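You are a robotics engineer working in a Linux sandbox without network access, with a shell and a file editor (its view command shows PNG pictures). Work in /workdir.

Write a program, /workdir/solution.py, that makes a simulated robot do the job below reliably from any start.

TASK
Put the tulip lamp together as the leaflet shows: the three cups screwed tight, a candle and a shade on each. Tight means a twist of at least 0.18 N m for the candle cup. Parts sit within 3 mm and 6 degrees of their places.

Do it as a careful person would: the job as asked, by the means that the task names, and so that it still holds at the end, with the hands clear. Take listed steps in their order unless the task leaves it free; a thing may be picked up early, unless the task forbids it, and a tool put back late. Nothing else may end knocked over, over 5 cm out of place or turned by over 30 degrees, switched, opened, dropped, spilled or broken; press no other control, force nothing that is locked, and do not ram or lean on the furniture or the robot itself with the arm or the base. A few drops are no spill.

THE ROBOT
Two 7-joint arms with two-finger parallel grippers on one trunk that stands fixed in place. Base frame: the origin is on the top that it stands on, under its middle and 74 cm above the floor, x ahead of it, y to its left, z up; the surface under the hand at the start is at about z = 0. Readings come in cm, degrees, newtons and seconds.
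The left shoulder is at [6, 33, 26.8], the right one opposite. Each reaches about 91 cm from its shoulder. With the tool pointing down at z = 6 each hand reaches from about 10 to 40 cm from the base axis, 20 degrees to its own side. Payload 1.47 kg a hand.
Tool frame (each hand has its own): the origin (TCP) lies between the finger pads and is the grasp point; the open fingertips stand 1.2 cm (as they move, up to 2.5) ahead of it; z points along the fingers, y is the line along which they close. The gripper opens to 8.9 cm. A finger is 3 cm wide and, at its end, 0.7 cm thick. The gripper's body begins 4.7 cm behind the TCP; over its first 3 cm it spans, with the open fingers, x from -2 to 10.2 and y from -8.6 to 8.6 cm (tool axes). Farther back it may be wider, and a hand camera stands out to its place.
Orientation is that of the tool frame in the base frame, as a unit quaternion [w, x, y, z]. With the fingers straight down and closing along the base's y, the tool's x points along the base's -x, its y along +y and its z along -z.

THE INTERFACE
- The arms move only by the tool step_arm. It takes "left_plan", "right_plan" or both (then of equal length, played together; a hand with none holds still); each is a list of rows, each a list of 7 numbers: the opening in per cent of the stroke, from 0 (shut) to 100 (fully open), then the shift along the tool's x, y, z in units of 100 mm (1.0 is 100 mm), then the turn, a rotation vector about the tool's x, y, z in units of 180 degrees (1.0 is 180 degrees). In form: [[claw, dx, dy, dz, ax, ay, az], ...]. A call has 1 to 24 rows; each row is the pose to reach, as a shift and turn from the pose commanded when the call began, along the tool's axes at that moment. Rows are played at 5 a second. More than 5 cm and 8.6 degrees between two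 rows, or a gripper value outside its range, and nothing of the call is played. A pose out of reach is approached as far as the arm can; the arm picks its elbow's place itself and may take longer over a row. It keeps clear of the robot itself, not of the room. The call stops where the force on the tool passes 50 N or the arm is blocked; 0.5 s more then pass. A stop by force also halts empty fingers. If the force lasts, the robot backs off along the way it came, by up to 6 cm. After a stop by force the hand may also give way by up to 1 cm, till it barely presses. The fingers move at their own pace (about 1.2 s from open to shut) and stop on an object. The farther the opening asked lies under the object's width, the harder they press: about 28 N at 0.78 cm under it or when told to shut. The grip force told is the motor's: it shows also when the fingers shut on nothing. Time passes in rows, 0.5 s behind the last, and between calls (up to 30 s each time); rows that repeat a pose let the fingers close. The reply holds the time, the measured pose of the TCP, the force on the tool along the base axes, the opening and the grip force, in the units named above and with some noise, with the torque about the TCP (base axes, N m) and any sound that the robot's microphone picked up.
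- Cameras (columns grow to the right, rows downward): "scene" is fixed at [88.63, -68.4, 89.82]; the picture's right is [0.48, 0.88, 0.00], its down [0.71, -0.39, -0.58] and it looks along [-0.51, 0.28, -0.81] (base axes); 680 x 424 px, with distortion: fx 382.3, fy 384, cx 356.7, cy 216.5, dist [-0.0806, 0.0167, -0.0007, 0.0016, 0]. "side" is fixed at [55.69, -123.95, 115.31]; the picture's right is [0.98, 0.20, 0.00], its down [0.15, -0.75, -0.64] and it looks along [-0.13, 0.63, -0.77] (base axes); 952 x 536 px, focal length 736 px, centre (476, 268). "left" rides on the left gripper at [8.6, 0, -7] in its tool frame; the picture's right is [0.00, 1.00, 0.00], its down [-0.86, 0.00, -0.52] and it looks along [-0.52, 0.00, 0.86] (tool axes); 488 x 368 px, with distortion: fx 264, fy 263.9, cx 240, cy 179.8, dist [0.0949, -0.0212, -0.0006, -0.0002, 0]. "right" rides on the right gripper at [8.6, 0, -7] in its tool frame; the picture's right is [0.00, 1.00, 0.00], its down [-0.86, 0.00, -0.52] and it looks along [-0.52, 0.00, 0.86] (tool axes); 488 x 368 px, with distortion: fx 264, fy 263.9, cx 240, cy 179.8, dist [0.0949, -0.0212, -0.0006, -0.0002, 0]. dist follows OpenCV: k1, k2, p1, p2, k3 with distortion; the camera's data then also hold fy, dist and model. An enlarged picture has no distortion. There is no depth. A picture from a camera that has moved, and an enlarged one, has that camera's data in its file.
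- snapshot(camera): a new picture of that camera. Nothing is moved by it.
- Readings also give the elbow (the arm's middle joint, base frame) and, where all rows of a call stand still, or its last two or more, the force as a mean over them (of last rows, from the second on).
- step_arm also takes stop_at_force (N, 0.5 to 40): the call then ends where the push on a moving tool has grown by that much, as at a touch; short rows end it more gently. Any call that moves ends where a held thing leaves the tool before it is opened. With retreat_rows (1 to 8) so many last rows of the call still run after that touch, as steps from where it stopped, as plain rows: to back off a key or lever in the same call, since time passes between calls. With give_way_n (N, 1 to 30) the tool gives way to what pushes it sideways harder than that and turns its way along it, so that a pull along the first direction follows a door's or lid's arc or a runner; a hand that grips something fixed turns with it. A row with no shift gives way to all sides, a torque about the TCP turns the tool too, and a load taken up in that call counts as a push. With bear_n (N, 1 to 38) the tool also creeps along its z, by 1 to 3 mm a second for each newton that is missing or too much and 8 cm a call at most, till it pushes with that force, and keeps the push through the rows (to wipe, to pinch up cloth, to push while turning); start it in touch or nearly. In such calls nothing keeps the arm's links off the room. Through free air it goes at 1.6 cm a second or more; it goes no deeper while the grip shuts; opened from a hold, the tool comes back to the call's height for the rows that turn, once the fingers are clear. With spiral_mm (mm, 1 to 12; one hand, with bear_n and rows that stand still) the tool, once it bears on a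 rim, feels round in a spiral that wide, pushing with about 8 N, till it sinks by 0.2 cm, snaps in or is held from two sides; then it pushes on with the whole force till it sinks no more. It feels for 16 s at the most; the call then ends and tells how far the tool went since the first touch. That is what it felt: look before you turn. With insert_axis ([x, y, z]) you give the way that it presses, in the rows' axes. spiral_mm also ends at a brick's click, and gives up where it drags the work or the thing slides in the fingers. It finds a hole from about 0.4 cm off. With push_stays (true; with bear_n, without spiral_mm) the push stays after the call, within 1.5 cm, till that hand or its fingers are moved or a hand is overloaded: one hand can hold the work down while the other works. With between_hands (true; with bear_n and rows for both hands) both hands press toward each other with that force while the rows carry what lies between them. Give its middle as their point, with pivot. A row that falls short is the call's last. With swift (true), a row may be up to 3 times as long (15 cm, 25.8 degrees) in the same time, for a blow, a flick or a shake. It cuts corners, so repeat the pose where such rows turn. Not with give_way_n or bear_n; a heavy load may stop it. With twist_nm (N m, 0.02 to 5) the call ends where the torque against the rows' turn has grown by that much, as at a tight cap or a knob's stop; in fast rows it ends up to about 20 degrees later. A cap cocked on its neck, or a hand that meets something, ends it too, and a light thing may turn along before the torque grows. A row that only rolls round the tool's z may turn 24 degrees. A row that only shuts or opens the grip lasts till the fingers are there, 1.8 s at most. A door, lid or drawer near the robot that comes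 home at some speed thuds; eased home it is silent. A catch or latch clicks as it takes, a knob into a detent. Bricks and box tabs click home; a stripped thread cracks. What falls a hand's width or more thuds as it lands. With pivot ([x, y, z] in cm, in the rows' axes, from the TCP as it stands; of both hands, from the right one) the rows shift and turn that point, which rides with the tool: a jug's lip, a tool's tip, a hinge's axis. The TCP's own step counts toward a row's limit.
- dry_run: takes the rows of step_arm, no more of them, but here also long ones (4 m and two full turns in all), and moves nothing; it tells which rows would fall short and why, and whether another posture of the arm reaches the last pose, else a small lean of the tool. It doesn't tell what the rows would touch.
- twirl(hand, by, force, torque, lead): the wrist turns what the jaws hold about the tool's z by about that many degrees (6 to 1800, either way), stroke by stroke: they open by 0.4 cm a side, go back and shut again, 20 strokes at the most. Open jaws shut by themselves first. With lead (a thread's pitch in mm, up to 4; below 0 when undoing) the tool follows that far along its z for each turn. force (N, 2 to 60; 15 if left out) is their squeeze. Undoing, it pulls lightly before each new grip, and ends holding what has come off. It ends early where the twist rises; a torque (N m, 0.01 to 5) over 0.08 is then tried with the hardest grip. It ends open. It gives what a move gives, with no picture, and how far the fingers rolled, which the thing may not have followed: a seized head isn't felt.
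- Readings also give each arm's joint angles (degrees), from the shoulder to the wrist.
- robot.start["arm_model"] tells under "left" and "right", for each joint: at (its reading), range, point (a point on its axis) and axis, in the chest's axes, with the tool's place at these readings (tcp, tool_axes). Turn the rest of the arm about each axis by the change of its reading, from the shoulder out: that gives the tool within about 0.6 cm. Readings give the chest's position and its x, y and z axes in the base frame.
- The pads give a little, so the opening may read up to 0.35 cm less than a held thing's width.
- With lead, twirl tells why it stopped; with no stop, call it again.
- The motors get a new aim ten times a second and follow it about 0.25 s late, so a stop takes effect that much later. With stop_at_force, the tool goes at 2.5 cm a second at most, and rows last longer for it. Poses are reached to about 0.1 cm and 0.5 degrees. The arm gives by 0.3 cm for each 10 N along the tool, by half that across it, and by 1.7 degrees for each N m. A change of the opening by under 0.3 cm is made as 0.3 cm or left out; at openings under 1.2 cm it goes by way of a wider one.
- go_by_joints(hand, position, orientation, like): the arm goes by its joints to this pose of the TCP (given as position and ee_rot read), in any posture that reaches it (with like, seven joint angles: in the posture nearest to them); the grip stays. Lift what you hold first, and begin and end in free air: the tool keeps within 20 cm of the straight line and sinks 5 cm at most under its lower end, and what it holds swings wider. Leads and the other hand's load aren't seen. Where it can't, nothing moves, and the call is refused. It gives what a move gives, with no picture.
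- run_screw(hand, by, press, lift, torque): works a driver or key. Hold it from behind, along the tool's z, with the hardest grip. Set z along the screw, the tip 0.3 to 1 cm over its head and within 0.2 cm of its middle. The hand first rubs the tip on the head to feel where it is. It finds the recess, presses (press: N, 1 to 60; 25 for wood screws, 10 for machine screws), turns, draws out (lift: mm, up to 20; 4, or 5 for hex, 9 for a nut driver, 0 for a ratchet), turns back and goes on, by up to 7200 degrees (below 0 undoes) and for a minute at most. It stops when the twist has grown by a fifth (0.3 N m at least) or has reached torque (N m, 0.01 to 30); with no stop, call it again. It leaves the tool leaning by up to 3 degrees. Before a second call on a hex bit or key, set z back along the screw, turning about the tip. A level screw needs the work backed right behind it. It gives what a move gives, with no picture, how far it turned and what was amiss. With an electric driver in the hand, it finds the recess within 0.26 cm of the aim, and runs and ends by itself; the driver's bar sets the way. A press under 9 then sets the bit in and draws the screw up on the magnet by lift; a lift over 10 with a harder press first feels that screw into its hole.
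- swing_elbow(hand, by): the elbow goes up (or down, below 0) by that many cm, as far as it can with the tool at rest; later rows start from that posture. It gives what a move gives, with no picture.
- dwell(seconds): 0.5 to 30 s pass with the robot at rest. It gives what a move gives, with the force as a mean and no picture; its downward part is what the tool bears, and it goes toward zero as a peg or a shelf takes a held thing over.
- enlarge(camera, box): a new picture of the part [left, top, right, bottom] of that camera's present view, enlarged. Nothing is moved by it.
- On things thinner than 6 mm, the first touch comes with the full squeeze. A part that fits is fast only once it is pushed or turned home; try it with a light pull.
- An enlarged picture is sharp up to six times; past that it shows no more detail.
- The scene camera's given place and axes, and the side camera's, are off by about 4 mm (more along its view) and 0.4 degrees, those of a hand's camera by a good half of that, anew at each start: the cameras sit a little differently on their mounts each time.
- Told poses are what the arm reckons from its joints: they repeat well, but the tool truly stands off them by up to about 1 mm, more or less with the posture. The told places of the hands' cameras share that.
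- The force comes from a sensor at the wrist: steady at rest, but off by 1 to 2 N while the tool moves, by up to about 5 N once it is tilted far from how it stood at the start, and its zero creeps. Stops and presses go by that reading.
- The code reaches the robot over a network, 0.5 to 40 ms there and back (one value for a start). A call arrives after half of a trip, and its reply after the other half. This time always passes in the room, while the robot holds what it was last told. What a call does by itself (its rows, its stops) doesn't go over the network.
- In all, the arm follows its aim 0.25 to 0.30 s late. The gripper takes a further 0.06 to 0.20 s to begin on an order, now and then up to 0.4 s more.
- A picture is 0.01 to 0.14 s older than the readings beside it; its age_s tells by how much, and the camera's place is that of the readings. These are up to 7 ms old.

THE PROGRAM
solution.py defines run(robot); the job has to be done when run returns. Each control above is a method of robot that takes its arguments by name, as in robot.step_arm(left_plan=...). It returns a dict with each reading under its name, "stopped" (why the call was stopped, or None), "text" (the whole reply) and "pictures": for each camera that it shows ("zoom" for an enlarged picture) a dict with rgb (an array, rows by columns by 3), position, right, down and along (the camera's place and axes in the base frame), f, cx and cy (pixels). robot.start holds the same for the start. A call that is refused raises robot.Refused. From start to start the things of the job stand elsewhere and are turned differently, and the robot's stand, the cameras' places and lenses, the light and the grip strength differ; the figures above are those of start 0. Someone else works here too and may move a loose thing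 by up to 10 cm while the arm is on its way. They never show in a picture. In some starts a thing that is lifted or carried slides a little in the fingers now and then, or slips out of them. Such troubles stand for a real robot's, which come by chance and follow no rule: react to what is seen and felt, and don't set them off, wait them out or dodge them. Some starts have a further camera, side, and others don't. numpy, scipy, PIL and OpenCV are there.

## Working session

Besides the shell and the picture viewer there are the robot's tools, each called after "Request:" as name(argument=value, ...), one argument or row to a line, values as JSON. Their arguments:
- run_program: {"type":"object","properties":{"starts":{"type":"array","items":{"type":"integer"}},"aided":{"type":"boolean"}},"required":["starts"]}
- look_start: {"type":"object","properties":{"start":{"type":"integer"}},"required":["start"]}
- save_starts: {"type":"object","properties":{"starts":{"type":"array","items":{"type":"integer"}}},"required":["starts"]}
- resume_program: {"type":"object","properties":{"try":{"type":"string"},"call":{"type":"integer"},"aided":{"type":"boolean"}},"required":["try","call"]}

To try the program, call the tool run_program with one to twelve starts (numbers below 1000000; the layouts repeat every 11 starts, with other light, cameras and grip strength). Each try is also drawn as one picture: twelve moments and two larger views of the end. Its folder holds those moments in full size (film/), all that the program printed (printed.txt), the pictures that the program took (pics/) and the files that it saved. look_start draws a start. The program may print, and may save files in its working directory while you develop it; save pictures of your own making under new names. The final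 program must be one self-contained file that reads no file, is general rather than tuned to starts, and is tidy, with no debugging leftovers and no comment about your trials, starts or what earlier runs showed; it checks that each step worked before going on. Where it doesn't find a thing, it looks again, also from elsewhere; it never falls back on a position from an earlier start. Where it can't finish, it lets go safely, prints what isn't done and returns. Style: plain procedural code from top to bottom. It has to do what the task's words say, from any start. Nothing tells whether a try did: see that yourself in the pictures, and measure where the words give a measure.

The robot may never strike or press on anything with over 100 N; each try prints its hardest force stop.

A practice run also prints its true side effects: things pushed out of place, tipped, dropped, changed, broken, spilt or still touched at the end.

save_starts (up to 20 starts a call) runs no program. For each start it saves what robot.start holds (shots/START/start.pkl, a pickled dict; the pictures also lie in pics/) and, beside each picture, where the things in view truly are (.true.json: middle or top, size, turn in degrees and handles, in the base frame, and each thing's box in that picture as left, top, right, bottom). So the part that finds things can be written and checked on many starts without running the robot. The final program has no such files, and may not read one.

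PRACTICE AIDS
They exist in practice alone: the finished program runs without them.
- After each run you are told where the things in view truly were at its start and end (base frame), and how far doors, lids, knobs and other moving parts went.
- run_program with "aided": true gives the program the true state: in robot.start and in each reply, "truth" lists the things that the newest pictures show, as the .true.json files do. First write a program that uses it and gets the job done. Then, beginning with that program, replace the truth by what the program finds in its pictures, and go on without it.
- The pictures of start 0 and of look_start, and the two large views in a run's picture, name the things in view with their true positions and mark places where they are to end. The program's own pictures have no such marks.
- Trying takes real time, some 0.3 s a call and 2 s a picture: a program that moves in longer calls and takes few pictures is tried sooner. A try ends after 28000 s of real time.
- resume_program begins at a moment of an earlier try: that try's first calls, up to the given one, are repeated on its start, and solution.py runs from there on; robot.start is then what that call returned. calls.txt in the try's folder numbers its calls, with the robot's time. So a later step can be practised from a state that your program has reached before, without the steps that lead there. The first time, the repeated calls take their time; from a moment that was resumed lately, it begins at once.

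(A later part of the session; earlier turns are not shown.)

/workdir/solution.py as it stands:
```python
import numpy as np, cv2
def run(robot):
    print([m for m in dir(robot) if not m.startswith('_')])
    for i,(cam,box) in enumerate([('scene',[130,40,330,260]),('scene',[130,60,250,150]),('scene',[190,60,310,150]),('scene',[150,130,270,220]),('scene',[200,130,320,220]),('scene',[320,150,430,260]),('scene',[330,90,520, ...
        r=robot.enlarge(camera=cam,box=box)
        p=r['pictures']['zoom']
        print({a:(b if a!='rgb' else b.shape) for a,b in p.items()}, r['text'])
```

Request:
run_program(
  starts=[10],
  aided=true,
)

```text
start 10: the program ran to its end; ended at 0 s after 8 calls; force stops 0; side effects: none; picture: runs/002_start10/film.png
truly, at the start (base frame, cm): red stem middle [27.2, -8.4, 2.6], turned -122.0 degrees; brass collar middle [41.8, 54.0, 0.6], turned 164.0 degrees; brass branch middle [38.3, 15.5, 1.7], turned -132.0 degrees; drip dish middle [34.9, 49.9, 0.6], turned 75.0 degrees; white candle middle [17.2, 26.6, 3.5], turned -40.0 degrees; tulip shade middle [22.2, 40.1, 4.3], turned -98.0 degrees; drip dish middle [57.4, 56.1, 0.6], turned 108.0 degrees; white candle middle [25.3, 8.7, 3.5], turned -64.0 degrees; tulip shade middle [23.0, 1.6, 4.3], turned -30.0 degrees; drip dish middle [73.4, 49.0, 0.6], turned 24.0 degrees; white candle middle [10.8, 23.5, 3.5], turned 83.0 degrees; tulip shade middle [3.9, 9.8, 4.3], turned 141.0 degrees; candle cup middle [45.4, 44.0, 1.8], turned -94.0 degrees; candle cup middle [62.0, 44.0, 1.8], turned -55.0 degrees; candle cup middle [48.3, 36.1, 1.8], turned -45.0 degrees; lamp leaflet middle [62.1, 6.2, 13.3], turned -121.0 degrees
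truly, at the end (base frame, cm): red stem middle [27.2, -8.4, 2.6], turned -122.0 degrees; brass collar middle [41.8, 54.0, 0.6], turned 164.0 degrees; brass branch middle [38.3, 15.5, 1.7], turned -132.0 degrees; drip dish middle [34.9, 49.9, 0.6], turned 75.0 degrees; white candle middle [17.2, 26.6, 3.5], turned -40.0 degrees; tulip shade middle [22.2, 40.1, 4.3], turned -98.0 degrees; drip dish middle [57.4, 56.1, 0.6], turned 108.0 degrees; white candle middle [25.3, 8.7, 3.5], turned -64.0 degrees; tulip shade middle [23.0, 1.6, 4.3], turned -30.0 degrees; drip dish middle [73.4, 49.0, 0.6], turned 24.0 degrees; white candle middle [10.8, 23.5, 3.5], turned 83.0 degrees; tulip shade middle [3.9, 9.8, 4.3], turned 141.0 degrees; candle cup middle [45.4, 44.0, 1.8], turned -94.0 degrees; candle cup middle [62.0, 44.0, 1.8], turned -55.0 degrees; candle cup middle [48.3, 36.1, 1.8], turned -45.0 degrees; lamp leaflet middle [62.1, 6.2, 13.3], turned -121.0 degrees
['Refused', 'start']
{'position': array([ 51.78, 110.51,  72.65]), 'right': array([-0.9884,  0.1517,  0.    ]), 'down': array([ 0.0957,  0.6233, -0.7761]), 'along': array([-0.1177, -0.7672, -0.6306]), 'f': 1040.8, 'cx': 584.9, 'cy': 339.8, 'age_s': 0.096, 'rgb': (423, 680, 3)} 1.89 times; it has an f, cx and cy of its own
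{'position': array([ 51.78, 110.51,  72.65]), 'right': array([-0.9884,  0.1517,  0.    ]), 'down': array([ 0.0957,  0.6233, -0.7761]), 'along': array([-0.1177, -0.7672, -0.6306]), 'f': 2516.6, 'cx': 1115.6, 'cy': 727.4, 'age_s': 0.106, 'rgb': (423, 680, 3)} 4.58 times; it has an f, cx and cy of its own
{'position': array([ 51.78, 110.51,  72.65]), 'right': array([-0.9884,  0.1517,  0.    ]), 'down': array([ 0.0957,  0.6233, -0.7761]), 'along': array([-0.1177, -0.7672, -0.6306]), 'f': 2538.5, 'cx': 838.7, 'cy': 729.1, 'age_s': 0.116, 'rgb': (423, 680, 3)} 4.62 times; it has an f, cx and cy of its own
{'position': array([ 51.78, 110.51,  72.65]), 'right': array([-0.9884,  0.1517,  0.    ]), 'down': array([ 0.0957,  0.6233, -0.7761]), 'along': array([-0.1177, -0.7672, -0.6306]), 'f': 2563.3, 'cx': 1031.6, 'cy': 406.8, 'age_s': 0.116, 'rgb': (423, 680, 3)} 4.66 times; it has an f, cx and cy of its own
{'position': array([ 51.78, 110.51,  72.65]), 'right': array([-0.9884,  0.1517,  0.    ]), 'down': array([ 0.0957,  0.6233, -0.7761]), 'along': array([-0.1177, -0.7672, -0.6306]), 'f': 2575.9, 'cx': 796.6, 'cy': 406.7, 'age_s': 0.06, 'rgb': (423, 680, 3)} 4.68 times; it has an f, cx and cy of its own
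{'position': array([ 51.78, 110.51,  72.65]), 'right': array([-0.9884,  0.1517,  0.    ]), 'down': array([ 0.0957,  0.6233, -0.7761]), 'along': array([-0.1177, -0.7672, -0.6306]), 'f': 2123.6, 'cx': 269.2, 'cy': 255.8, 'age_s': 0.07, 'rgb': (423, 680, 3)} 3.86 times; it has an f, cx and cy of its own
{'position': array([ 51.78, 110.51,  72.65]), 'right': array([-0.9884,  0.1517,  0.    ]), 'down': array([ 0.0957,  0.6233, -0.7761]), 'along': array([-0.1177, -0.7672, -0.6306]), 'f': 1782.0, 'cx': 116.4, 'cy': 411.8, 'age_s': 0.08, 'rgb': (423, 680, 3)} 3.24 times; it has an f, cx and cy of its own
{'position': array([ 51.78, 110.51,  72.65]), 'right': array([-0.9884,  0.1517,  0.    ]), 'down': array([ 0.0957,  0.6233, -0.7761]), 'along': array([-0.1177, -0.7672, -0.6306]), 'f': 1223.0, 'cx': 493.1, 'cy': 0.1, 'age_s': 0.08, 'rgb': (423, 680, 3)} 2.22 times; it has an f, cx and cy of its own
```

```bash
cd /workdir; ls -R runs/002_start10; cat runs/002_start10/calls.txt; cd runs/002_start10/pics; python3 -c "
import cv2,glob,numpy as np
f=sorted(glob.glob('*zoom*.png')); print(f)
im=[cv2.imread(x) for x in f]
cv2.imwrite('/workdir/m1.png',np.vstack([np.hstack(im[1:3]),np.hstack(im[3:5])]))
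cv2.imwrite('/workdir/m2.png',np.vstack([np.hstack([im[0],im[5]]),np.hstack(im[6:8])]))
"
```

```text
runs/002_start10:
calls.txt
film
film.png
pics
printed.txt
solution.py

runs/002_start10/film:
00_0s.png
01_0s.png
02_0s.png
03_0s.png
04_0s.png
05_0s.png
06_0s.png
07_0s.png
08_0s.png
09_0s.png
10_0s.png
11_0s.png

runs/002_start10/pics:
000_left.json
000_left.png
000_right.json
000_right.png
000_scene.json
000_scene.png
000_side.json
000_side.png
001_zoom.json
001_zoom.png
002_zoom.json
002_zoom.png
003_zoom.json
003_zoom.png
004_zoom.json
004_zoom.png
005_zoom.json
005_zoom.png
006_zoom.json
006_zoom.png
007_zoom.json
007_zoom.png
008_zoom.json
008_zoom.png
1 0.0 s enlarge
2 0.1 s enlarge
3 0.1 s enlarge
4 0.1 s enlarge
5 0.1 s enlarge
6 0.1 s enlarge
7 0.1 s enlarge
8 0.1 s enlarge
['001_zoom.png', '002_zoom.png', '003_zoom.png', '004_zoom.png', '005_zoom.png', '006_zoom.png', '007_zoom.png', '008_zoom.png']
```

View /workdir/m1.png

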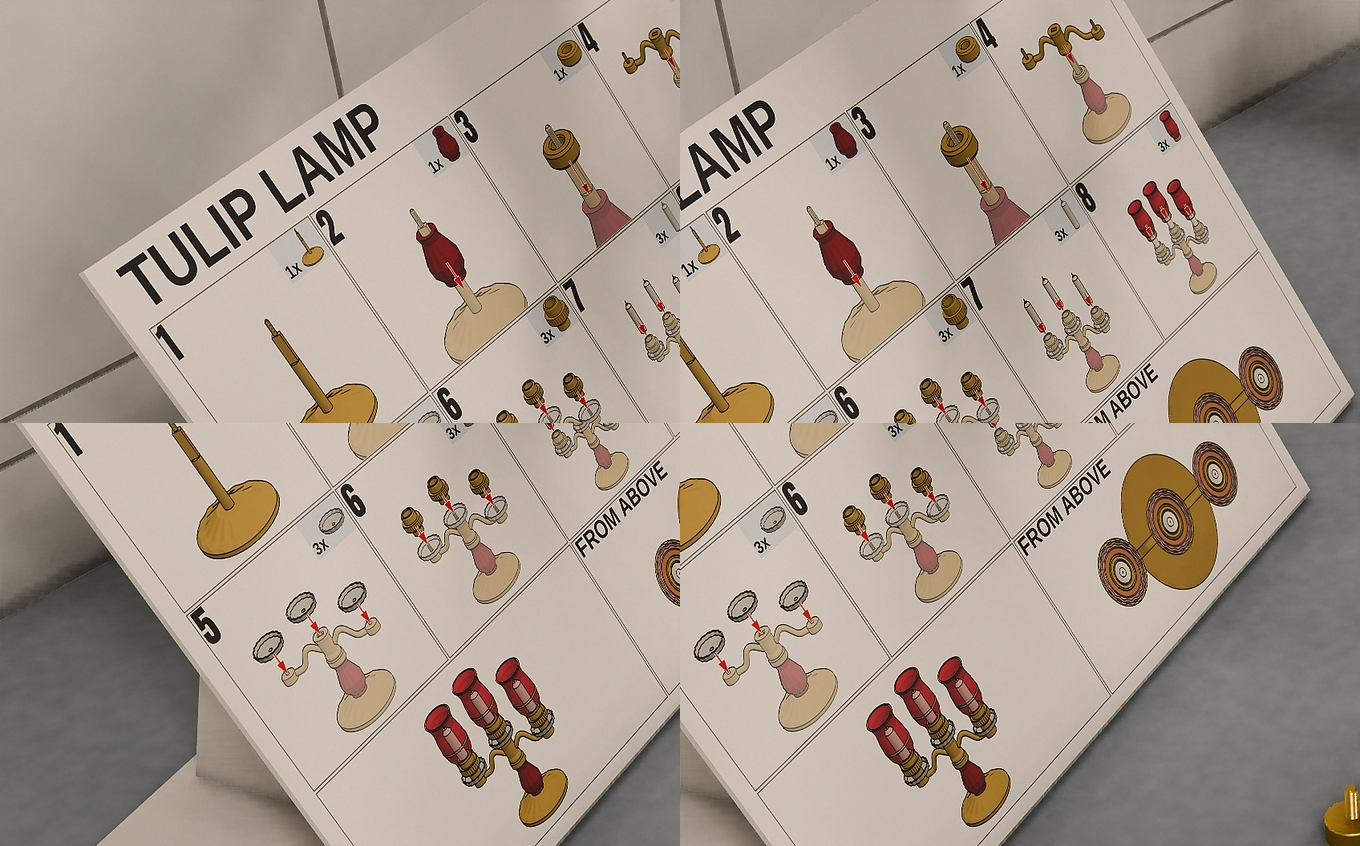

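View /workdir/m2.png

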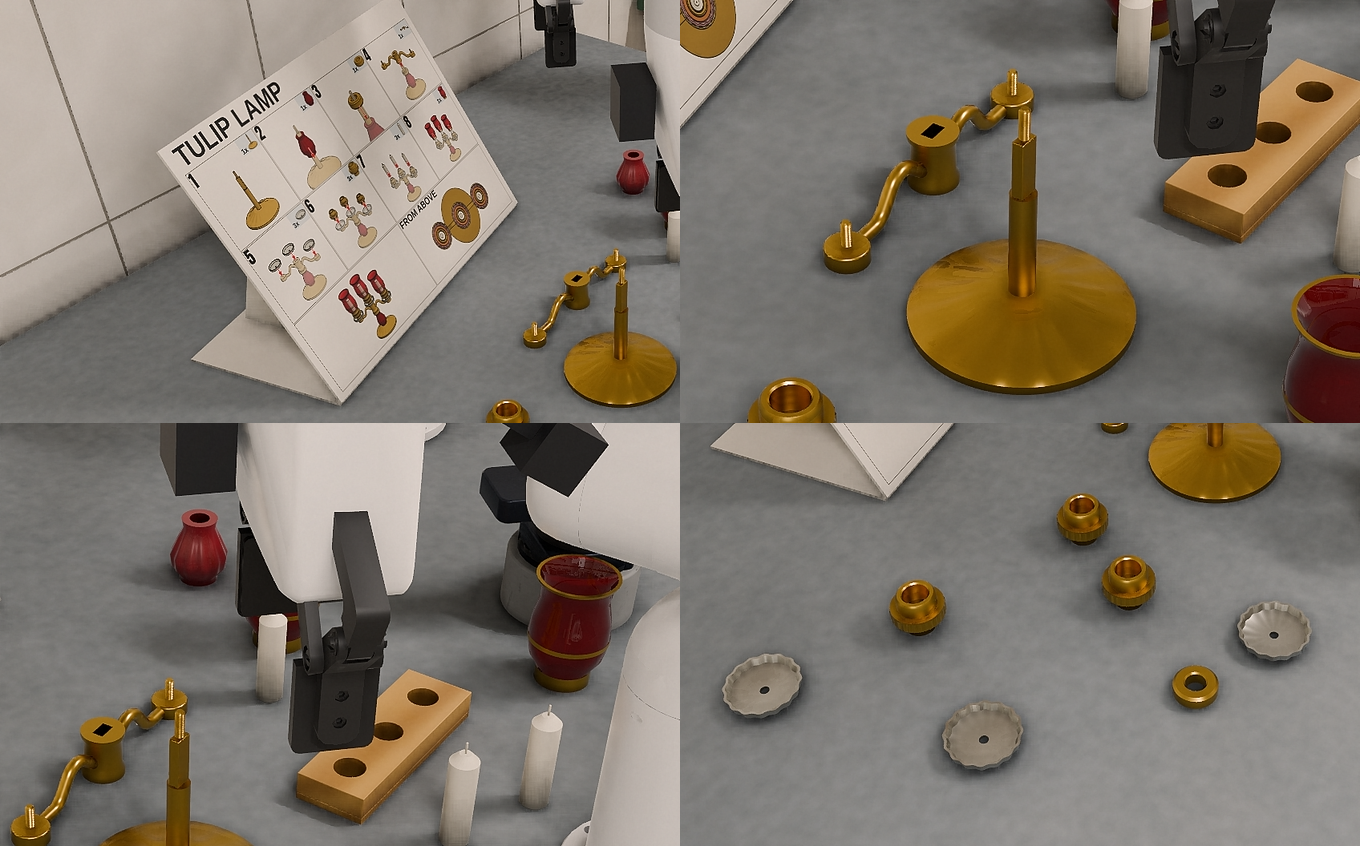

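```bash
cd /workdir; python3 -c "
import numpy, scipy, cv2, PIL; print(numpy.__version__, scipy.__version__, cv2.__version__, PIL.__version__)
import pkgutil; print(sorted(m.name for m in pkgutil.iter_modules() if 'site-packages' in str(m.module_finder)))"; which gcc cc g++; 
mkdir -p dev; cat > dev/base0.py <<'EOF'
import numpy as np, cv2, time, pickle
from scipy.spatial.transform import Rotation as Rot
S={}
def rot_of(q): return Rot.from_quat([q[1],q[2],q[3],q[0]]).as_matrix()
def down(yaw, lean=0):
    # camera side (tool x) points to azimuth yaw; lean>0 swings fingers toward the camera side
    a=np.radians(yaw); x=np.array([np.cos(a),np.sin(a),0]); z=np.array([0,0,-1.]); y=np.cross(z,x)
    return np.column_stack([x,y,z])@Rot.from_euler('y',lean,degrees=True).as_matrix()
def init(robot):
    S['r']=robot.start
    for h in ('left','right'):
        S[h]=[np.array(robot.start[h+'_position']),rot_of(robot.start[h+'_ee_rot']),100.]
def rows_to(h,p,R,claw=None,step=4.5,ang=8.,hold=0):
    p0,R0,c=S[h]; claw=c if claw is None else claw
    d=R0.T@(np.array(p)-p0); rv=Rot.from_matrix(R0.T@R).as_rotvec()
    n=max(1,int(np.ceil(max(np.linalg.norm(d)/step,np.degrees(np.linalg.norm(rv))/ang))))
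    return d,rv,n,claw
def move(robot,h,p,R=None,claw=None,step=4.5,ang=8.,hold=0,**kw):
    R=S[h][1] if R is None else R
    while True:
        d,rv,n,c=rows_to(h,p,R,claw,step,ang)
        m=min(n,24-hold)
        rows=[[c,*(d*(i+1)/n/10),*(rv*(i+1)/n/np.pi)] for i in range(m)]
        rows+= [rows[-1]]*hold
        t=time.time()
        r=robot.step_arm(**{h+'_plan':[[float(v) for v in x] for x in rows]},**kw)
        S['r']=r
        p0,R0,_=S[h]
        S[h]=[p0+R0@d*m/n,R0@Rot.from_rotvec(rv*m/n).as_matrix(),c]
        err=np.array(r[h+'_position'])-S[h][0]
        print(h,'t',r['time'],'real %.1f'%(time.time()-t),'pos',r[h+'_position'],'err',err.round(2),'F',r[h+'_wrist_force'],'open',r[h+'_opening'],r[h+'_finger_force'],'q',r[h+'_joint angles'],r['stopped'],list(r.get('pictures',{})))
        if r['stopped'] or np.linalg.norm(err)>1:
            print(r['text'])
            S[h]=[np.array(r[h+'_position']),rot_of(r[h+'_ee_rot']),c]
            return r
        if m==n: return r
def project(c,P):
    P=np.atleast_2d(P)-c['position']; z=P@c['along']; x=P@c['right']/z; y=P@c['down']/z
    if 'dist' in c:
        k1,k2,p1,p2,k3=c['dist']; r2=x*x+y*y; f=1+k1*r2+k2*r2*r2+k3*r2**3
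        x,y=x*f+2*p1*x*y+p2*(r2+2*x*x),y*f+p1*(r2+2*y*y)+2*p2*x*y
    return np.stack([c['f']*x+c['cx'],c.get('fy',c['f'])*y+c['cy']],-1)
def look(robot,h,P,yaw,elev,dist,span,off=0):
    # camera at azimuth yaw from P, with given elevation
    R=down(yaw,-(90-31.2-elev))
    al=R@np.array([-0.518,0,0.855]); cam=np.array(P)-al*dist
    p=cam-R@np.array([8.6,0,-7])
    print('look tcp',p.round(1))
    return p,R
def zoom(robot,h,P,span):
    c=robot.snapshot(camera=h)['pictures'][h]
    u,v=project(c,P)[0]; d=(np.array(P)-c['position'])@c['along']; w=span/d*c['f']/2
    return robot.enlarge(camera=h,box=[int(u-w*4/3),int(v-w),int(u+w*4/3),int(v+w)])['pictures']['zoom']
EOF
cat dev/base0.py - > solution.py <<'EOF'
def run(robot):
    init(robot)
    h='left'
    r=move(robot,h,[36,45,33])
    print(r['text'])
    B=np.array([35.5,31.0,10.])
    for yaw,el,d in [(180,59,24),(135,59,24),(90,59,24),(225,59,24),(180,88,22)]:
        p,R=look(robot,h,B,yaw,el,d,0)
        p[2]=max(p[2],18)
        move(robot,h,p,R)
        t=time.time()
        z=zoom(robot,h,B,8); print(time.time()-t,{a:(b if a!='rgb' else b.shape) for a,b in z.items()})
    d,rv,n,c=rows_to(h,[85,33,5],down(180))
    print(robot.dry_run(left_plan=[[100,*(d/10),*(rv/np.pi)]]))
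EOF
```

```text
2.3.5 1.16.1 4.12.0 12.3.0
['OpenGL', 'PIL', 'absl', 'etils', 'fsspec', 'glfw', 'importlib_resources', 'mujoco', 'numpy', 'scipy', 'typing_extensions', 'zipp']which: no gcc in (/usr/local/sbin:/usr/local/bin:/usr/sbin:/usr/bin:/sbin:/bin)
which: no cc in (/usr/local/sbin:/usr/local/bin:/usr/sbin:/usr/bin:/sbin:/bin)
which: no g++ in (/usr/local/sbin:/usr/local/bin:/usr/sbin:/usr/bin:/sbin:/bin)
```

Request:
run_program(
  starts=[10],
)

```text
start 10: the program ran to its end; ended at 12 s after 17 calls; force stops 0; side effects: none; picture: runs/003_start10/film.png
truly, at the start (base frame, cm): red stem middle [27.2, -8.4, 2.6], turned -122.0 degrees; brass collar middle [41.8, 54.0, 0.6], turned 164.0 degrees; brass branch middle [38.3, 15.5, 1.7], turned -132.0 degrees; drip dish middle [34.9, 49.9, 0.6], turned 75.0 degrees; white candle middle [17.2, 26.6, 3.5], turned -40.0 degrees; tulip shade middle [22.2, 40.1, 4.3], turned -98.0 degrees; drip dish middle [57.4, 56.1, 0.6], turned 108.0 degrees; white candle middle [25.3, 8.7, 3.5], turned -64.0 degrees; tulip shade middle [23.0, 1.6, 4.3], turned -30.0 degrees; drip dish middle [73.4, 49.0, 0.6], turned 24.0 degrees; white candle middle [10.8, 23.5, 3.5], turned 83.0 degrees; tulip shade middle [3.9, 9.8, 4.3], turned 141.0 degrees; candle cup middle [45.4, 44.0, 1.8], turned -94.0 degrees; candle cup middle [62.0, 44.0, 1.8], turned -55.0 degrees; candle cup middle [48.3, 36.1, 1.8], turned -45.0 degrees; lamp leaflet middle [62.1, 6.2, 13.3], turned -121.0 degrees
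truly, at the end (base frame, cm): red stem middle [27.2, -8.4, 2.6], turned -122.0 degrees; brass collar middle [41.8, 54.0, 0.6], turned 164.0 degrees; brass branch middle [38.3, 15.5, 1.7], turned -132.0 degrees; drip dish middle [34.9, 49.9, 0.6], turned 75.0 degrees; white candle middle [17.2, 26.6, 3.5], turned -40.0 degrees; tulip shade middle [22.2, 40.1, 4.3], turned -98.0 degrees; drip dish middle [57.4, 56.1, 0.6], turned 108.0 degrees; white candle middle [25.3, 8.7, 3.5], turned -64.0 degrees; tulip shade middle [23.0, 1.6, 4.3], turned -30.0 degrees; drip dish middle [73.4, 49.0, 0.6], turned 24.0 degrees; white candle middle [10.8, 23.5, 3.5], turned 83.0 degrees; tulip shade middle [3.9, 9.8, 4.3], turned 141.0 degrees; candle cup middle [45.4, 44.0, 1.8], turned -94.0 degrees; candle cup middle [62.0, 44.0, 1.8], turned -55.0 degrees; candle cup middle [48.3, 36.1, 1.8], turned -45.0 degrees; lamp foot middle [35.6, 28.1, 6.7], turned -135.0 degrees
 -5.000e-04,  5.168e-01]), 'along': array([ 0.5168,  0.004 , -0.8561]), 'f': 1106.0, 'cx': 245.9, 'cy': 181.1, 'age_s': 0.048, 'rgb': (372, 488, 3)}
look tcp [32.8 33.7 23.5]
left t 4.1 real 0.9 pos [32.8, 33.66, 23.57] err [-0.02 -0.02  0.04] F [-0.1, -0.1, 0.1] open 8.88 0.1 q [-22.3, -43.7, 16.9, 150.5, 12.3, 72.7, 121.3] None []
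1.1202082633972168 {'position': array([26.69, 39.71, 30.54]), 'right': array([ 0.7077,  0.7065, -0.004 ]), 'down': array([ 0.6067, -0.6047,  0.5161]), 'along': array([ 0.3622, -0.3676, -0.8565]), 'f': 1106.0, 'cx': 237.6, 'cy': 189.4, 'age_s': 0.032, 'rgb': (372, 488, 3)}
look tcp [35.5 34.8 23.5]
left t 5.9 real 1.0 pos [35.43, 34.8, 23.5] err [-0.07  0.02 -0.03] F [0.1, 0.0, -0.1] open 8.88 0.0 q [-13.3, -35.8, 8.3, 147.2, 5.2, 68.7, 81.5] None []
1.5423221588134766 {'position': array([35.4 , 43.35, 30.47]), 'right': array([ 1.    , -0.002 , -0.0028]), 'down': array([-3.000e-04, -8.562e-01,  5.167e-01]), 'along': array([-0.0034, -0.5167, -0.8562]), 'f': 1106.0, 'cx': 237.6, 'cy': 189.4, 'age_s': 0.027, 'rgb': (372, 488, 3)}
look tcp [32.8 28.3 23.5]
left t 9.8 real 2.4 pos [32.8, 28.35, 23.52] err [-0.02  0.03 -0.01] F [0.0, 0.1, 0.2] open 8.88 0.1 q [-77.9, -88.1, 48.1, 143.6, 53.0, 111.8, 175.5] None []
1.3724009990692139 {'position': array([26.71, 22.28, 30.5 ]), 'right': array([-0.7079,  0.7063,  0.002 ]), 'down': array([0.6064, 0.6062, 0.5146]), 'along': array([ 0.3622,  0.3655, -0.8574]), 'f': 1106.0, 'cx': 250.2, 'cy': 185.1, 'age_s': 0.043, 'rgb': (372, 488, 3)}
look tcp [38.8 31.  21.7]
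left t 11.8 real 1.3 pos [38.86, 31.03, 21.69] err [0.04 0.03 0.02] F [0.0, -0.2, 0.3] open 8.88 0.0 q [-100.8, -62.9, 74.7, 115.3, 39.4, 113.0, 135.6] None []
1.643019199371338 {'position': array([34.72, 31.06, 31.93]), 'right': array([ 6.0e-04,  1.0e+00, -4.1e-03]), 'down': array([ 9.994e-01, -4.000e-04,  3.410e-02]), 'along': array([ 0.0341, -0.0041, -0.9994]), 'f': 1011.6, 'cx': 243.9, 'cy': 185.4, 'age_s': 0.038, 'rgb': (372, 488, 3)}
{'stopped': None, 'text': 'left hand would fall short: row 1 (row 1: the arm is stretched; short by 10.2 cm and 6.0 degrees; no clear posture reaches the last pose from here; it does with the tool turned by [0.0, -30.0, 0.0] degrees about the base axes)', 'left hand would fall short': 'row 1 (row 1: the arm is stretched; short by 10.2 cm and 6.0 degrees; no clear posture reaches the last pose from here; it does with the tool turned by [0.0, -30.0, 0.0] degrees about the base axes)', 'pictures': {}}
```

```bash
cd /workdir; cat > dev/mont.py <<'EOF'
import sys,cv2,numpy as np,glob
out=sys.argv[1]; cols=int(sys.argv[2]); fs=[]
for a in sys.argv[3:]: fs+=sorted(glob.glob(a))
im=[]
for f in fs:
    i=cv2.imread(f); cv2.putText(i,f.split('/')[-1][:-4],(4,16),0,0.5,(0,255,255),1); im.append(i)
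H=max(i.shape[0] for i in im); W=max(i.shape[1] for i in im)
im=[cv2.copyMakeBorder(i,0,H-i.shape[0],0,W-i.shape[1],0) for i in im]
while len(im)%cols: im.append(np.zeros_like(im[0]))
cv2.imwrite(out,np.vstack([np.hstack(im[i:i+cols]) for i in range(0,len(im),cols)]))
EOF
head -c 2500 runs/003_start10/printed.txt; python3 dev/mont.py m1.png 4 'runs/003_start10/pics/0[01][1-9]*.png' 'runs/003_start10/pics/010*.png'
```

```text
left t 1.0 real 0.6 pos [35.95, 44.96, 32.98] err [-0.05 -0.04 -0.02] F [0.2, 0.0, 0.1] open 8.88 0.0 q [-42.2, -32.1, 15.3, 128.4, 8.0, 82.6, 149.9] None []
time: 1.0
left_position: [35.95, 44.96, 32.98]
left_ee_rot: [0.001, -0.001, 1.0, 0.002]
left_wrist_force: [0.2, 0.0, 0.1]
left_wrist_torque: [-0.01, 0.03, 0.0]
left_opening: 8.88
left_finger_force: 0.0
left_joint angles: [-42.2, -32.1, 15.3, 128.4, 8.0, 82.6, 149.9]
left_elbow: [-1.4, 24.4, 54.3]
right_position: [38.89, 4.85, 27.9]
right_ee_rot: [0.001, -0.001, 1.0, 0.001]
right_wrist_force: [0.0, -0.1, 0.0]
right_wrist_torque: [0.02, 0.0, 0.0]
right_opening: 8.88
right_finger_force: 0.1
right_joint angles: [45.2, 4.5, 4.0, 103.2, -0.4, 72.2, -130.8]
right_elbow: [11.01, -27.4, 55.61]
left joints allow a turn about the tool's z of: [360.0, -100.0]
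chest position: [0.01, -0.0, 26.83]
chest axes: [[1.0, 0.0, 0.0], [0.0, 1.0, 0.0], [0.0, 0.0, 1.0]]
look tcp [31.7 31.  23.5]
left t 2.3 real 0.7 pos [31.58, 30.99, 23.53] err [-0.14 -0.01 -0.  ] F [-0.4, 0.2, -0.1] open 8.88 0.0 q [-30.9, -51.2, 27.8, 151.5, 21.6, 77.2, 162.5] None []
1.5170221328735352 {'position': array([22.93, 30.92, 30.5 ]), 'right': array([-0.0016,  1.    ,  0.0037]), 'down': array([ 8.561e-01, -5.000e-04,  5.168e-01]), 'along': array([ 0.5168,  0.004 , -0.8561]), 'f': 1106.0, 'cx': 245.9, 'cy': 181.1, 'age_s': 0.048, 'rgb': (372, 488, 3)}
look tcp [32.8 33.7 23.5]
left t 4.1 real 0.9 pos [32.8, 33.66, 23.57] err [-0.02 -0.02  0.04] F [-0.1, -0.1, 0.1] open 8.88 0.1 q [-22.3, -43.7, 16.9, 150.5, 12.3, 72.7, 121.3] None []
1.1202082633972168 {'position': array([26.69, 39.71, 30.54]), 'right': array([ 0.7077,  0.7065, -0.004 ]), 'down': array([ 0.6067, -0.6047,  0.5161]), 'along': array([ 0.3622, -0.3676, -0.8565]), 'f': 1106.0, 'cx': 237.6, 'cy': 189.4, 'age_s': 0.032, 'rgb': (372, 488, 3)}
look tcp [35.5 34.8 23.5]
left t 5.9 real 1.0 pos [35.43, 34.8, 23.5] err [-0.07  0.02 -0.03] F [0.1, 0.0, -0.1] open 8.88 0.0 q [-13.3, -35.8, 8.3, 147.2, 5.2, 68.7, 81.5] None []
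1.5423221588134766 {'position': array([35.4 , 43.35, 30.47]), 'right': array([ 1.    , -0.002 , -0.0028]), 'down': array([-3.000e-04, -8.562e-01,  5.167e-01]), 'along': array([-0.0034, -0.5167, -0.8562]), 'f': 1106.0, 'cx': 237.6, 'cy': 189.4, 'age_s': 0.027, 'rgb': (372, 488, 3)}
look tcp [32.8 28.3 23.5]
left t 9.8 real 2.4 pos [32.8, 28.35, 23.52] err [-0.02  0.03 -0.01] F [0.0, 0.1, 0.2] open 8.88 0.1 q [-77.9, -88.1, 48.1, 143.6, 53.0, 111.8, 175.5] None []
1.37240099
```

View /workdir/m1.png

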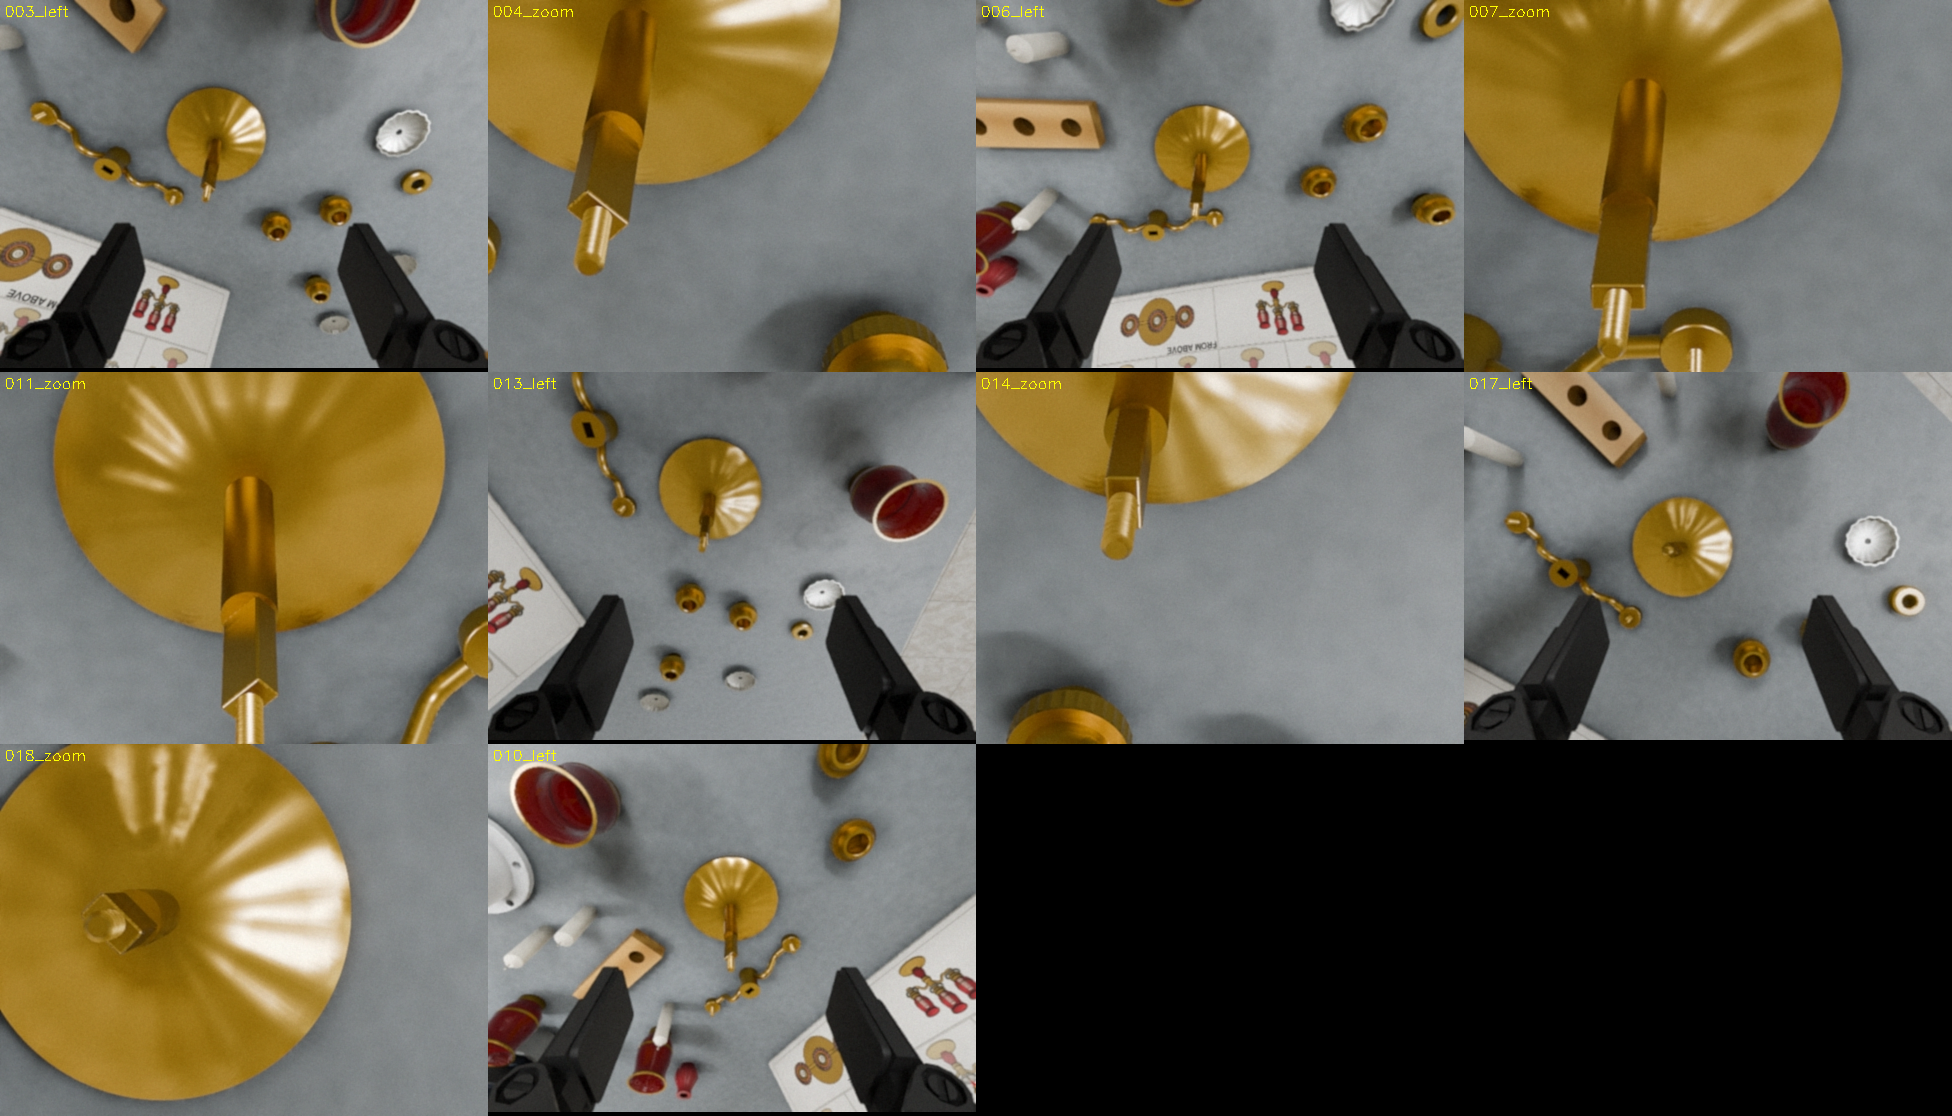

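```bash
cd /workdir; cat dev/base0.py - > solution.py <<'EOF'
def tip(w): 
    s=(3.5465-(8.89-w)/2)/5.5
    return 1.2+5.5*np.sqrt(1-s*s)-4.204
def pct(w): return float(np.clip(w/8.89*100,0,100))
def run(robot):
    init(robot)
    h='left'
    items=[('stem',(27.2,-8.4),3.9,2.4,150),('collar',(41.8,54.0),0.25,3.4,135),('branch',(38.3,15.5),1.0,2.6,48),('dish',(57.4,56.1),0.25,5.5,180),('cup',(62,44),1.2,4.2,180),('candle',(25.3,8.7),4.5,1.9,90),('shade',(22.2,40.1),6.5,5.7,120)]
    C=np.array([30,8,40.])
    Rr=down(-90,-58.8)
    def park(): 
        return robot.go_by_joints(hand='right',position=[30,-35,42],orientation=[float(v) for v in np.roll(Rot.from_matrix(Rr).as_quat(),1)])
    r=park(); print(r['text']); S['right']=[np.array([30,-35,42.]),Rr,100]
    for name,xy,zt,w,yaw in items:
        R=down(yaw); z=zt+tip(w)
        move(robot,h,[*xy,30],R,claw=pct(min(8.89,(4.4 if name=='stem' else w)+2)))
        move(robot,h,[*xy,z+9],R)
        zoom(robot,h,[*xy,zt],8)
        move(robot,h,[*xy,z],R,stop_at_force=6)
        zoom(robot,h,[*xy,zt],8)
        r=move(robot,h,[*xy,z],R,claw=pct(w-0.6),hold=2)
        move(robot,h,[*xy,30],R)
        zoom(robot,h,[*xy,30-z+zt],8)
        Rs=down(90)
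        move(robot,h,C,Rs)
        hgt={'stem':5.2,'collar':1.2,'branch':3.4,'dish':1.2,'cup':3.6,'candle':7,'shade':8.5}[name]
        mid=C+[0,0,-z+hgt/2]
        cam=mid+[0,-22,0]
        move(robot,'right',cam-Rr@np.array([8.6,0,-7]),Rr)
        print(name,'bottom',np.array(S['r']['left_position'])-[0,0,z],S['r']['left_ee_rot'])
        zoom(robot,'right',mid,max(hgt+1.5,5))
        if name=='branch':
            move(robot,'right',cam-Rr@np.array([8.6,0,-7])+[0,-8,0],Rr)
            move(robot,h,C,down(180))
            print(name,'bottom',np.array(S['r']['left_position'])-[0,0,z],S['r']['left_ee_rot'])
            for dx in (-7,0,7): zoom(robot,'right',mid+[dx,0,0],7)
            move(robot,h,C,Rs)
        else:
            Rt=down(90,-55)
            move(robot,h,mid-Rt@np.array([0,0,z-hgt/2]),Rt)
            zoom(robot,'right',mid,max(hgt+1.5,6))
            move(robot,h,C,Rs)
        move(robot,'right',[30,-35,42],Rr)
        move(robot,h,[*xy,30],R)
        move(robot,h,[*xy,z+1.5],R)
        move(robot,h,[*xy,z-0.2],R,stop_at_force=3)
        move(robot,h,S[h][0],R,claw=pct(min(8.89,w+2.5)),hold=2)
        move(robot,h,[*xy,30],R)
EOF
```

```text
(no output)
```

Request:
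run_program(
  starts=[10],
)

```text
start 10: the program crashed; ended at 21 s after 16 calls; force stops 0; side effects: laleh stem is still touched; picture: runs/004_start10/film.png
truly, at the start (base frame, cm): red stem middle [27.2, -8.4, 2.6], turned -122.0 degrees; brass collar middle [41.8, 54.0, 0.6], turned 164.0 degrees; brass branch middle [38.3, 15.5, 1.7], turned -132.0 degrees; drip dish middle [34.9, 49.9, 0.6], turned 75.0 degrees; white candle middle [17.2, 26.6, 3.5], turned -40.0 degrees; tulip shade middle [22.2, 40.1, 4.3], turned -98.0 degrees; drip dish middle [57.4, 56.1, 0.6], turned 108.0 degrees; white candle middle [25.3, 8.7, 3.5], turned -64.0 degrees; tulip shade middle [23.0, 1.6, 4.3], turned -30.0 degrees; drip dish middle [73.4, 49.0, 0.6], turned 24.0 degrees; white candle middle [10.8, 23.5, 3.5], turned 83.0 degrees; tulip shade middle [3.9, 9.8, 4.3], turned 141.0 degrees; candle cup middle [45.4, 44.0, 1.8], turned -94.0 degrees; candle cup middle [62.0, 44.0, 1.8], turned -55.0 degrees; candle cup middle [48.3, 36.1, 1.8], turned -45.0 degrees; lamp leaflet middle [62.1, 6.2, 13.3], turned -121.0 degrees
truly, at the end (base frame, cm): red stem middle [30.0, 8.0, 36.1], turned 177.0 degrees; brass collar middle [41.8, 54.0, 0.6], turned 164.0 degrees; brass branch middle [38.3, 15.5, 1.7], turned -132.0 degrees; drip dish middle [34.9, 49.9, 0.6], turned 75.0 degrees; white candle middle [17.2, 26.6, 3.5], turned -40.0 degrees; tulip shade middle [22.2, 40.1, 4.3], turned -98.0 degrees; drip dish middle [57.4, 56.1, 0.6], turned 108.0 degrees; white candle middle [25.3, 8.7, 3.5], turned -64.0 degrees; tulip shade middle [23.0, 1.6, 4.3], turned -30.0 degrees; drip dish middle [73.4, 49.0, 0.6], turned 24.0 degrees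; white candle middle [10.8, 23.5, 3.5], turned 83.0 degrees; tulip shade middle [3.9, 9.8, 4.3], turned 141.0 degrees; candle cup middle [45.4, 44.0, 1.8], turned -94.0 degrees; candle cup middle [62.0, 44.0, 1.8], turned -55.0 degrees; candle cup middle [48.3, 36.1, 1.8], turned -45.0 degrees; candle block middle [19.1, 17.0, 1.1], turned -135.0 degrees
 2.9 pos [27.12, -8.42, 6.43] err [-0.08 -0.02  0.04] F [-0.1, 0.0, 0.2] open 6.4 0.0 q [-44.6, -53.9, 100.2, 124.2, 62.8, 63.1, 171.1] None []
left t 14.1 real 1.9 pos [27.13, -8.43, 6.46] err [-0.07 -0.03  0.07] F [0.7, -0.1, 1.0] open 2.88 27.8 q [-44.6, -53.9, 100.1, 124.2, 62.7, 63.1, 171.1] None []
left t 15.9 real 2.0 pos [27.14, -8.35, 30.05] err [-0.06  0.05  0.05] F [0.2, -0.1, -0.8] open 2.88 28.0 q [-41.3, -52.9, 70.4, 104.3, 49.1, 96.3, 175.4] None []
left t 18.0 real 2.2 pos [29.95, 8.02, 40.03] err [-0.05  0.02  0.03] F [0.2, -0.1, -1.0] open 2.88 27.8 q [-21.5, -39.0, 42.6, 110.0, 25.6, 99.8, 108.6] None []
right t 21.0 real 3.8 pos [12.27, -16.81, 18.59] err [-17.73 -13.25 -21.35] F [-0.2, -0.2, 0.2] open 8.88 0.0 q [12.1, -78.7, -1.2, 178.3, 34.8, 94.6, 6.1] None []
time: 21.0
left_position: [29.94, 8.02, 40.0]
left_ee_rot: [0.0, 0.707, 0.708, 0.0]
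left_wrist_force: [0.1, 0.1, -0.7]
left_wrist_torque: [-0.02, 0.02, -0.01]
left_opening: 2.88
left_finger_force: 28.1
left_joint angles: [-21.6, -39.1, 42.6, 110.1, 25.7, 99.7, 108.7]
left_elbow: [-7.1, 23.99, 52.01]
right_position: [12.27, -16.81, 18.59]
right_ee_rot: [-0.286, 0.943, 0.036, -0.164]
right_wrist_force: [-0.2, -0.2, 0.2]
right_wrist_torque: [0.01, -0.03, -0.04]
right_opening: 8.88
right_finger_force: 0.0
right_joint angles: [12.1, -78.7, -1.2, 178.3, 34.8, 94.6, 6.1]
right_elbow: [-21.11, -38.9, 37.7]
right joints allow a turn about the tool's z of: [0.0, -100.0]
chest position: [0.01, -0.0, 26.83]
chest axes: [[1.0, 0.0, 0.0], [0.0, 1.0, 0.0], [0.0, 0.0, 1.0]]
stops so far: 1
stem bottom [29.94        8.02       33.61227006] [0.0, 0.707, 0.708, 0.0]
Traceback (most recent call last):
  File "solution.py", line 84, in run
    zoom(robot,'right',mid,max(hgt+1.5,5))
    ~~~~^^^^^^^^^^^^^^^^^^^^^^^^^^^^^^^^^^
  File "solution.py", line 53, in zoom
    return robot.enlarge(camera=h,box=[int(u-w*4/3),int(v-w),int(u+w*4/3),int(v+w)])['pictures']['zoom']
           ~~~~~~~~~~~~~^^^^^^^^^^^^^^^^^^^^^^^^^^^^^^^^^^^^^^^^^^^^^^^^^^^^^^^^^^^^
Refused: -576645 is not a number from 0 to 488
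```

```bash
cd /workdir; cut -c1-260 runs/004_start10/printed.txt | head -40; cat runs/004_start10/calls.txt;  python3 dev/mont.py m1.png 3 'runs/004_start10/pics/00[1-9]*.png' 'runs/004_start10/pics/01*.png'
```

```text
time: 2.9
left_position: [35.61, 53.22, 33.89]
left_ee_rot: [0.001, 0.0, 1.0, 0.001]
left_wrist_force: [0.0, 0.1, 0.0]
left_wrist_torque: [-0.01, 0.0, 0.0]
left_opening: 8.88
left_finger_force: 0.0
left_joint angles: [-46.2, -23.8, 9.4, 121.6, 3.8, 81.8, 141.9]
left_elbow: [1.7, 27.3, 55.71]
right_position: [35.28, -29.22, 36.19]
right_ee_rot: [-0.288, 0.943, 0.033, -0.164]
right_wrist_force: [0.2, -0.1, -0.1]
right_wrist_torque: [0.01, 0.03, 0.0]
right_opening: 8.88
right_finger_force: 0.1
right_joint angles: [-38.7, -17.4, 19.1, 114.6, 29.8, 112.6, -22.0]
right_elbow: [3.9, -29.09, 56.21]
the right wrist leant on something, up to 47 N
chest position: [0.01, -0.0, 26.83]
chest axes: [[1.0, 0.0, 0.0], [0.0, 1.0, 0.0], [0.0, 0.0, 1.0]]
stops so far: 1
stopped (right hand): the arm was blocked; the commanded pose is now the measured one
left t 6.4 real 2.4 pos [27.02, -8.41, 30.04] err [-0.18 -0.01  0.04] F [0.2, 0.2, 0.3] open 6.4 0.1 q [-41.0, -52.6, 70.5, 104.3, 48.8, 96.1, 175.7] None []
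left t 7.8 real 1.9 pos [27.06, -8.39, 15.35] err [-0.14  0.01 -0.04] F [0.1, -0.2, -0.1] open 6.4 0.0 q [-39.2, -53.2, 86.1, 120.5, 55.8, 75.1, 173.6] None []
left t 11.9 real 2.9 pos [27.12, -8.42, 6.43] err [-0.08 -0.02  0.04] F [-0.1, 0.0, 0.2] open 6.4 0.0 q [-44.6, -53.9, 100.2, 124.2, 62.8, 63.1, 171.1] None []
left t 14.1 real 1.9 pos [27.13, -8.43, 6.46] err [-0.07 -0.03  0.07] F [0.7, -0.1, 1.0] open 2.88 27.8 q [-44.6, -53.9, 100.1, 124.2, 62.7, 63.1, 171.1] None []
left t 15.9 real 2.0 pos [27.14, -8.35, 30.05] err [-0.06  0.05  0.05] F [0.2, -0.1, -0.8] open 2.88 28.0 q [-41.3, -52.9, 70.4, 104.3, 49.1, 96.3, 175.4] None []
left t 18.0 real 2.2 pos [29.95, 8.02, 40.03] err [-0.05  0.02  0.03] F [0.2, -0.1, -1.0] open 2.88 27.8 q [-21.5, -39.0, 42.6, 110.0, 25.6, 99.8, 108.6] None []
right t 21.0 real 3.8 pos [12.27, -16.81, 18.59] err [-17.73 -13.25 -21.35] F [-0.2, -0.2, 0.2] open 8.88 0.0 q [12.1, -78.7, -1.2, 178.3, 34.8, 94.6, 6.1] None []
time: 21.0
left_position: [29.94, 8.02, 40.0]
left_ee_rot: [0.0, 0.707, 0.708, 0.0]
left_wrist_force: [0.1, 0.1, -0.7]
left_wrist_torque: [-0.02, 0.02, -0.01]
left_opening: 2.88
left_finger_force: 28.1
left_joint angles: [-21.6, -39.1, 42.6, 110.1, 25.7, 99.7, 108.7]
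left_elbow: [-7.1, 23.99, 52.01]
right_position: [12.27, -16.81, 18.59]
right_ee_rot: [-0.286, 0.943, 0.036, -0.164]
1 2.9 s go_by_joints
2 6.4 s step_arm
3 7.8 s step_arm
4 7.8 s snapshot
5 7.8 s enlarge
6 11.9 s step_arm
7 11.9 s snapshot
8 11.9 s enlarge
9 14.1 s step_arm
10 15.9 s step_arm
11 15.9 s snapshot
12 15.9 s enlarge
13 18.0 s step_arm
14 21.0 s step_arm
15 21.0 s snapshot
```

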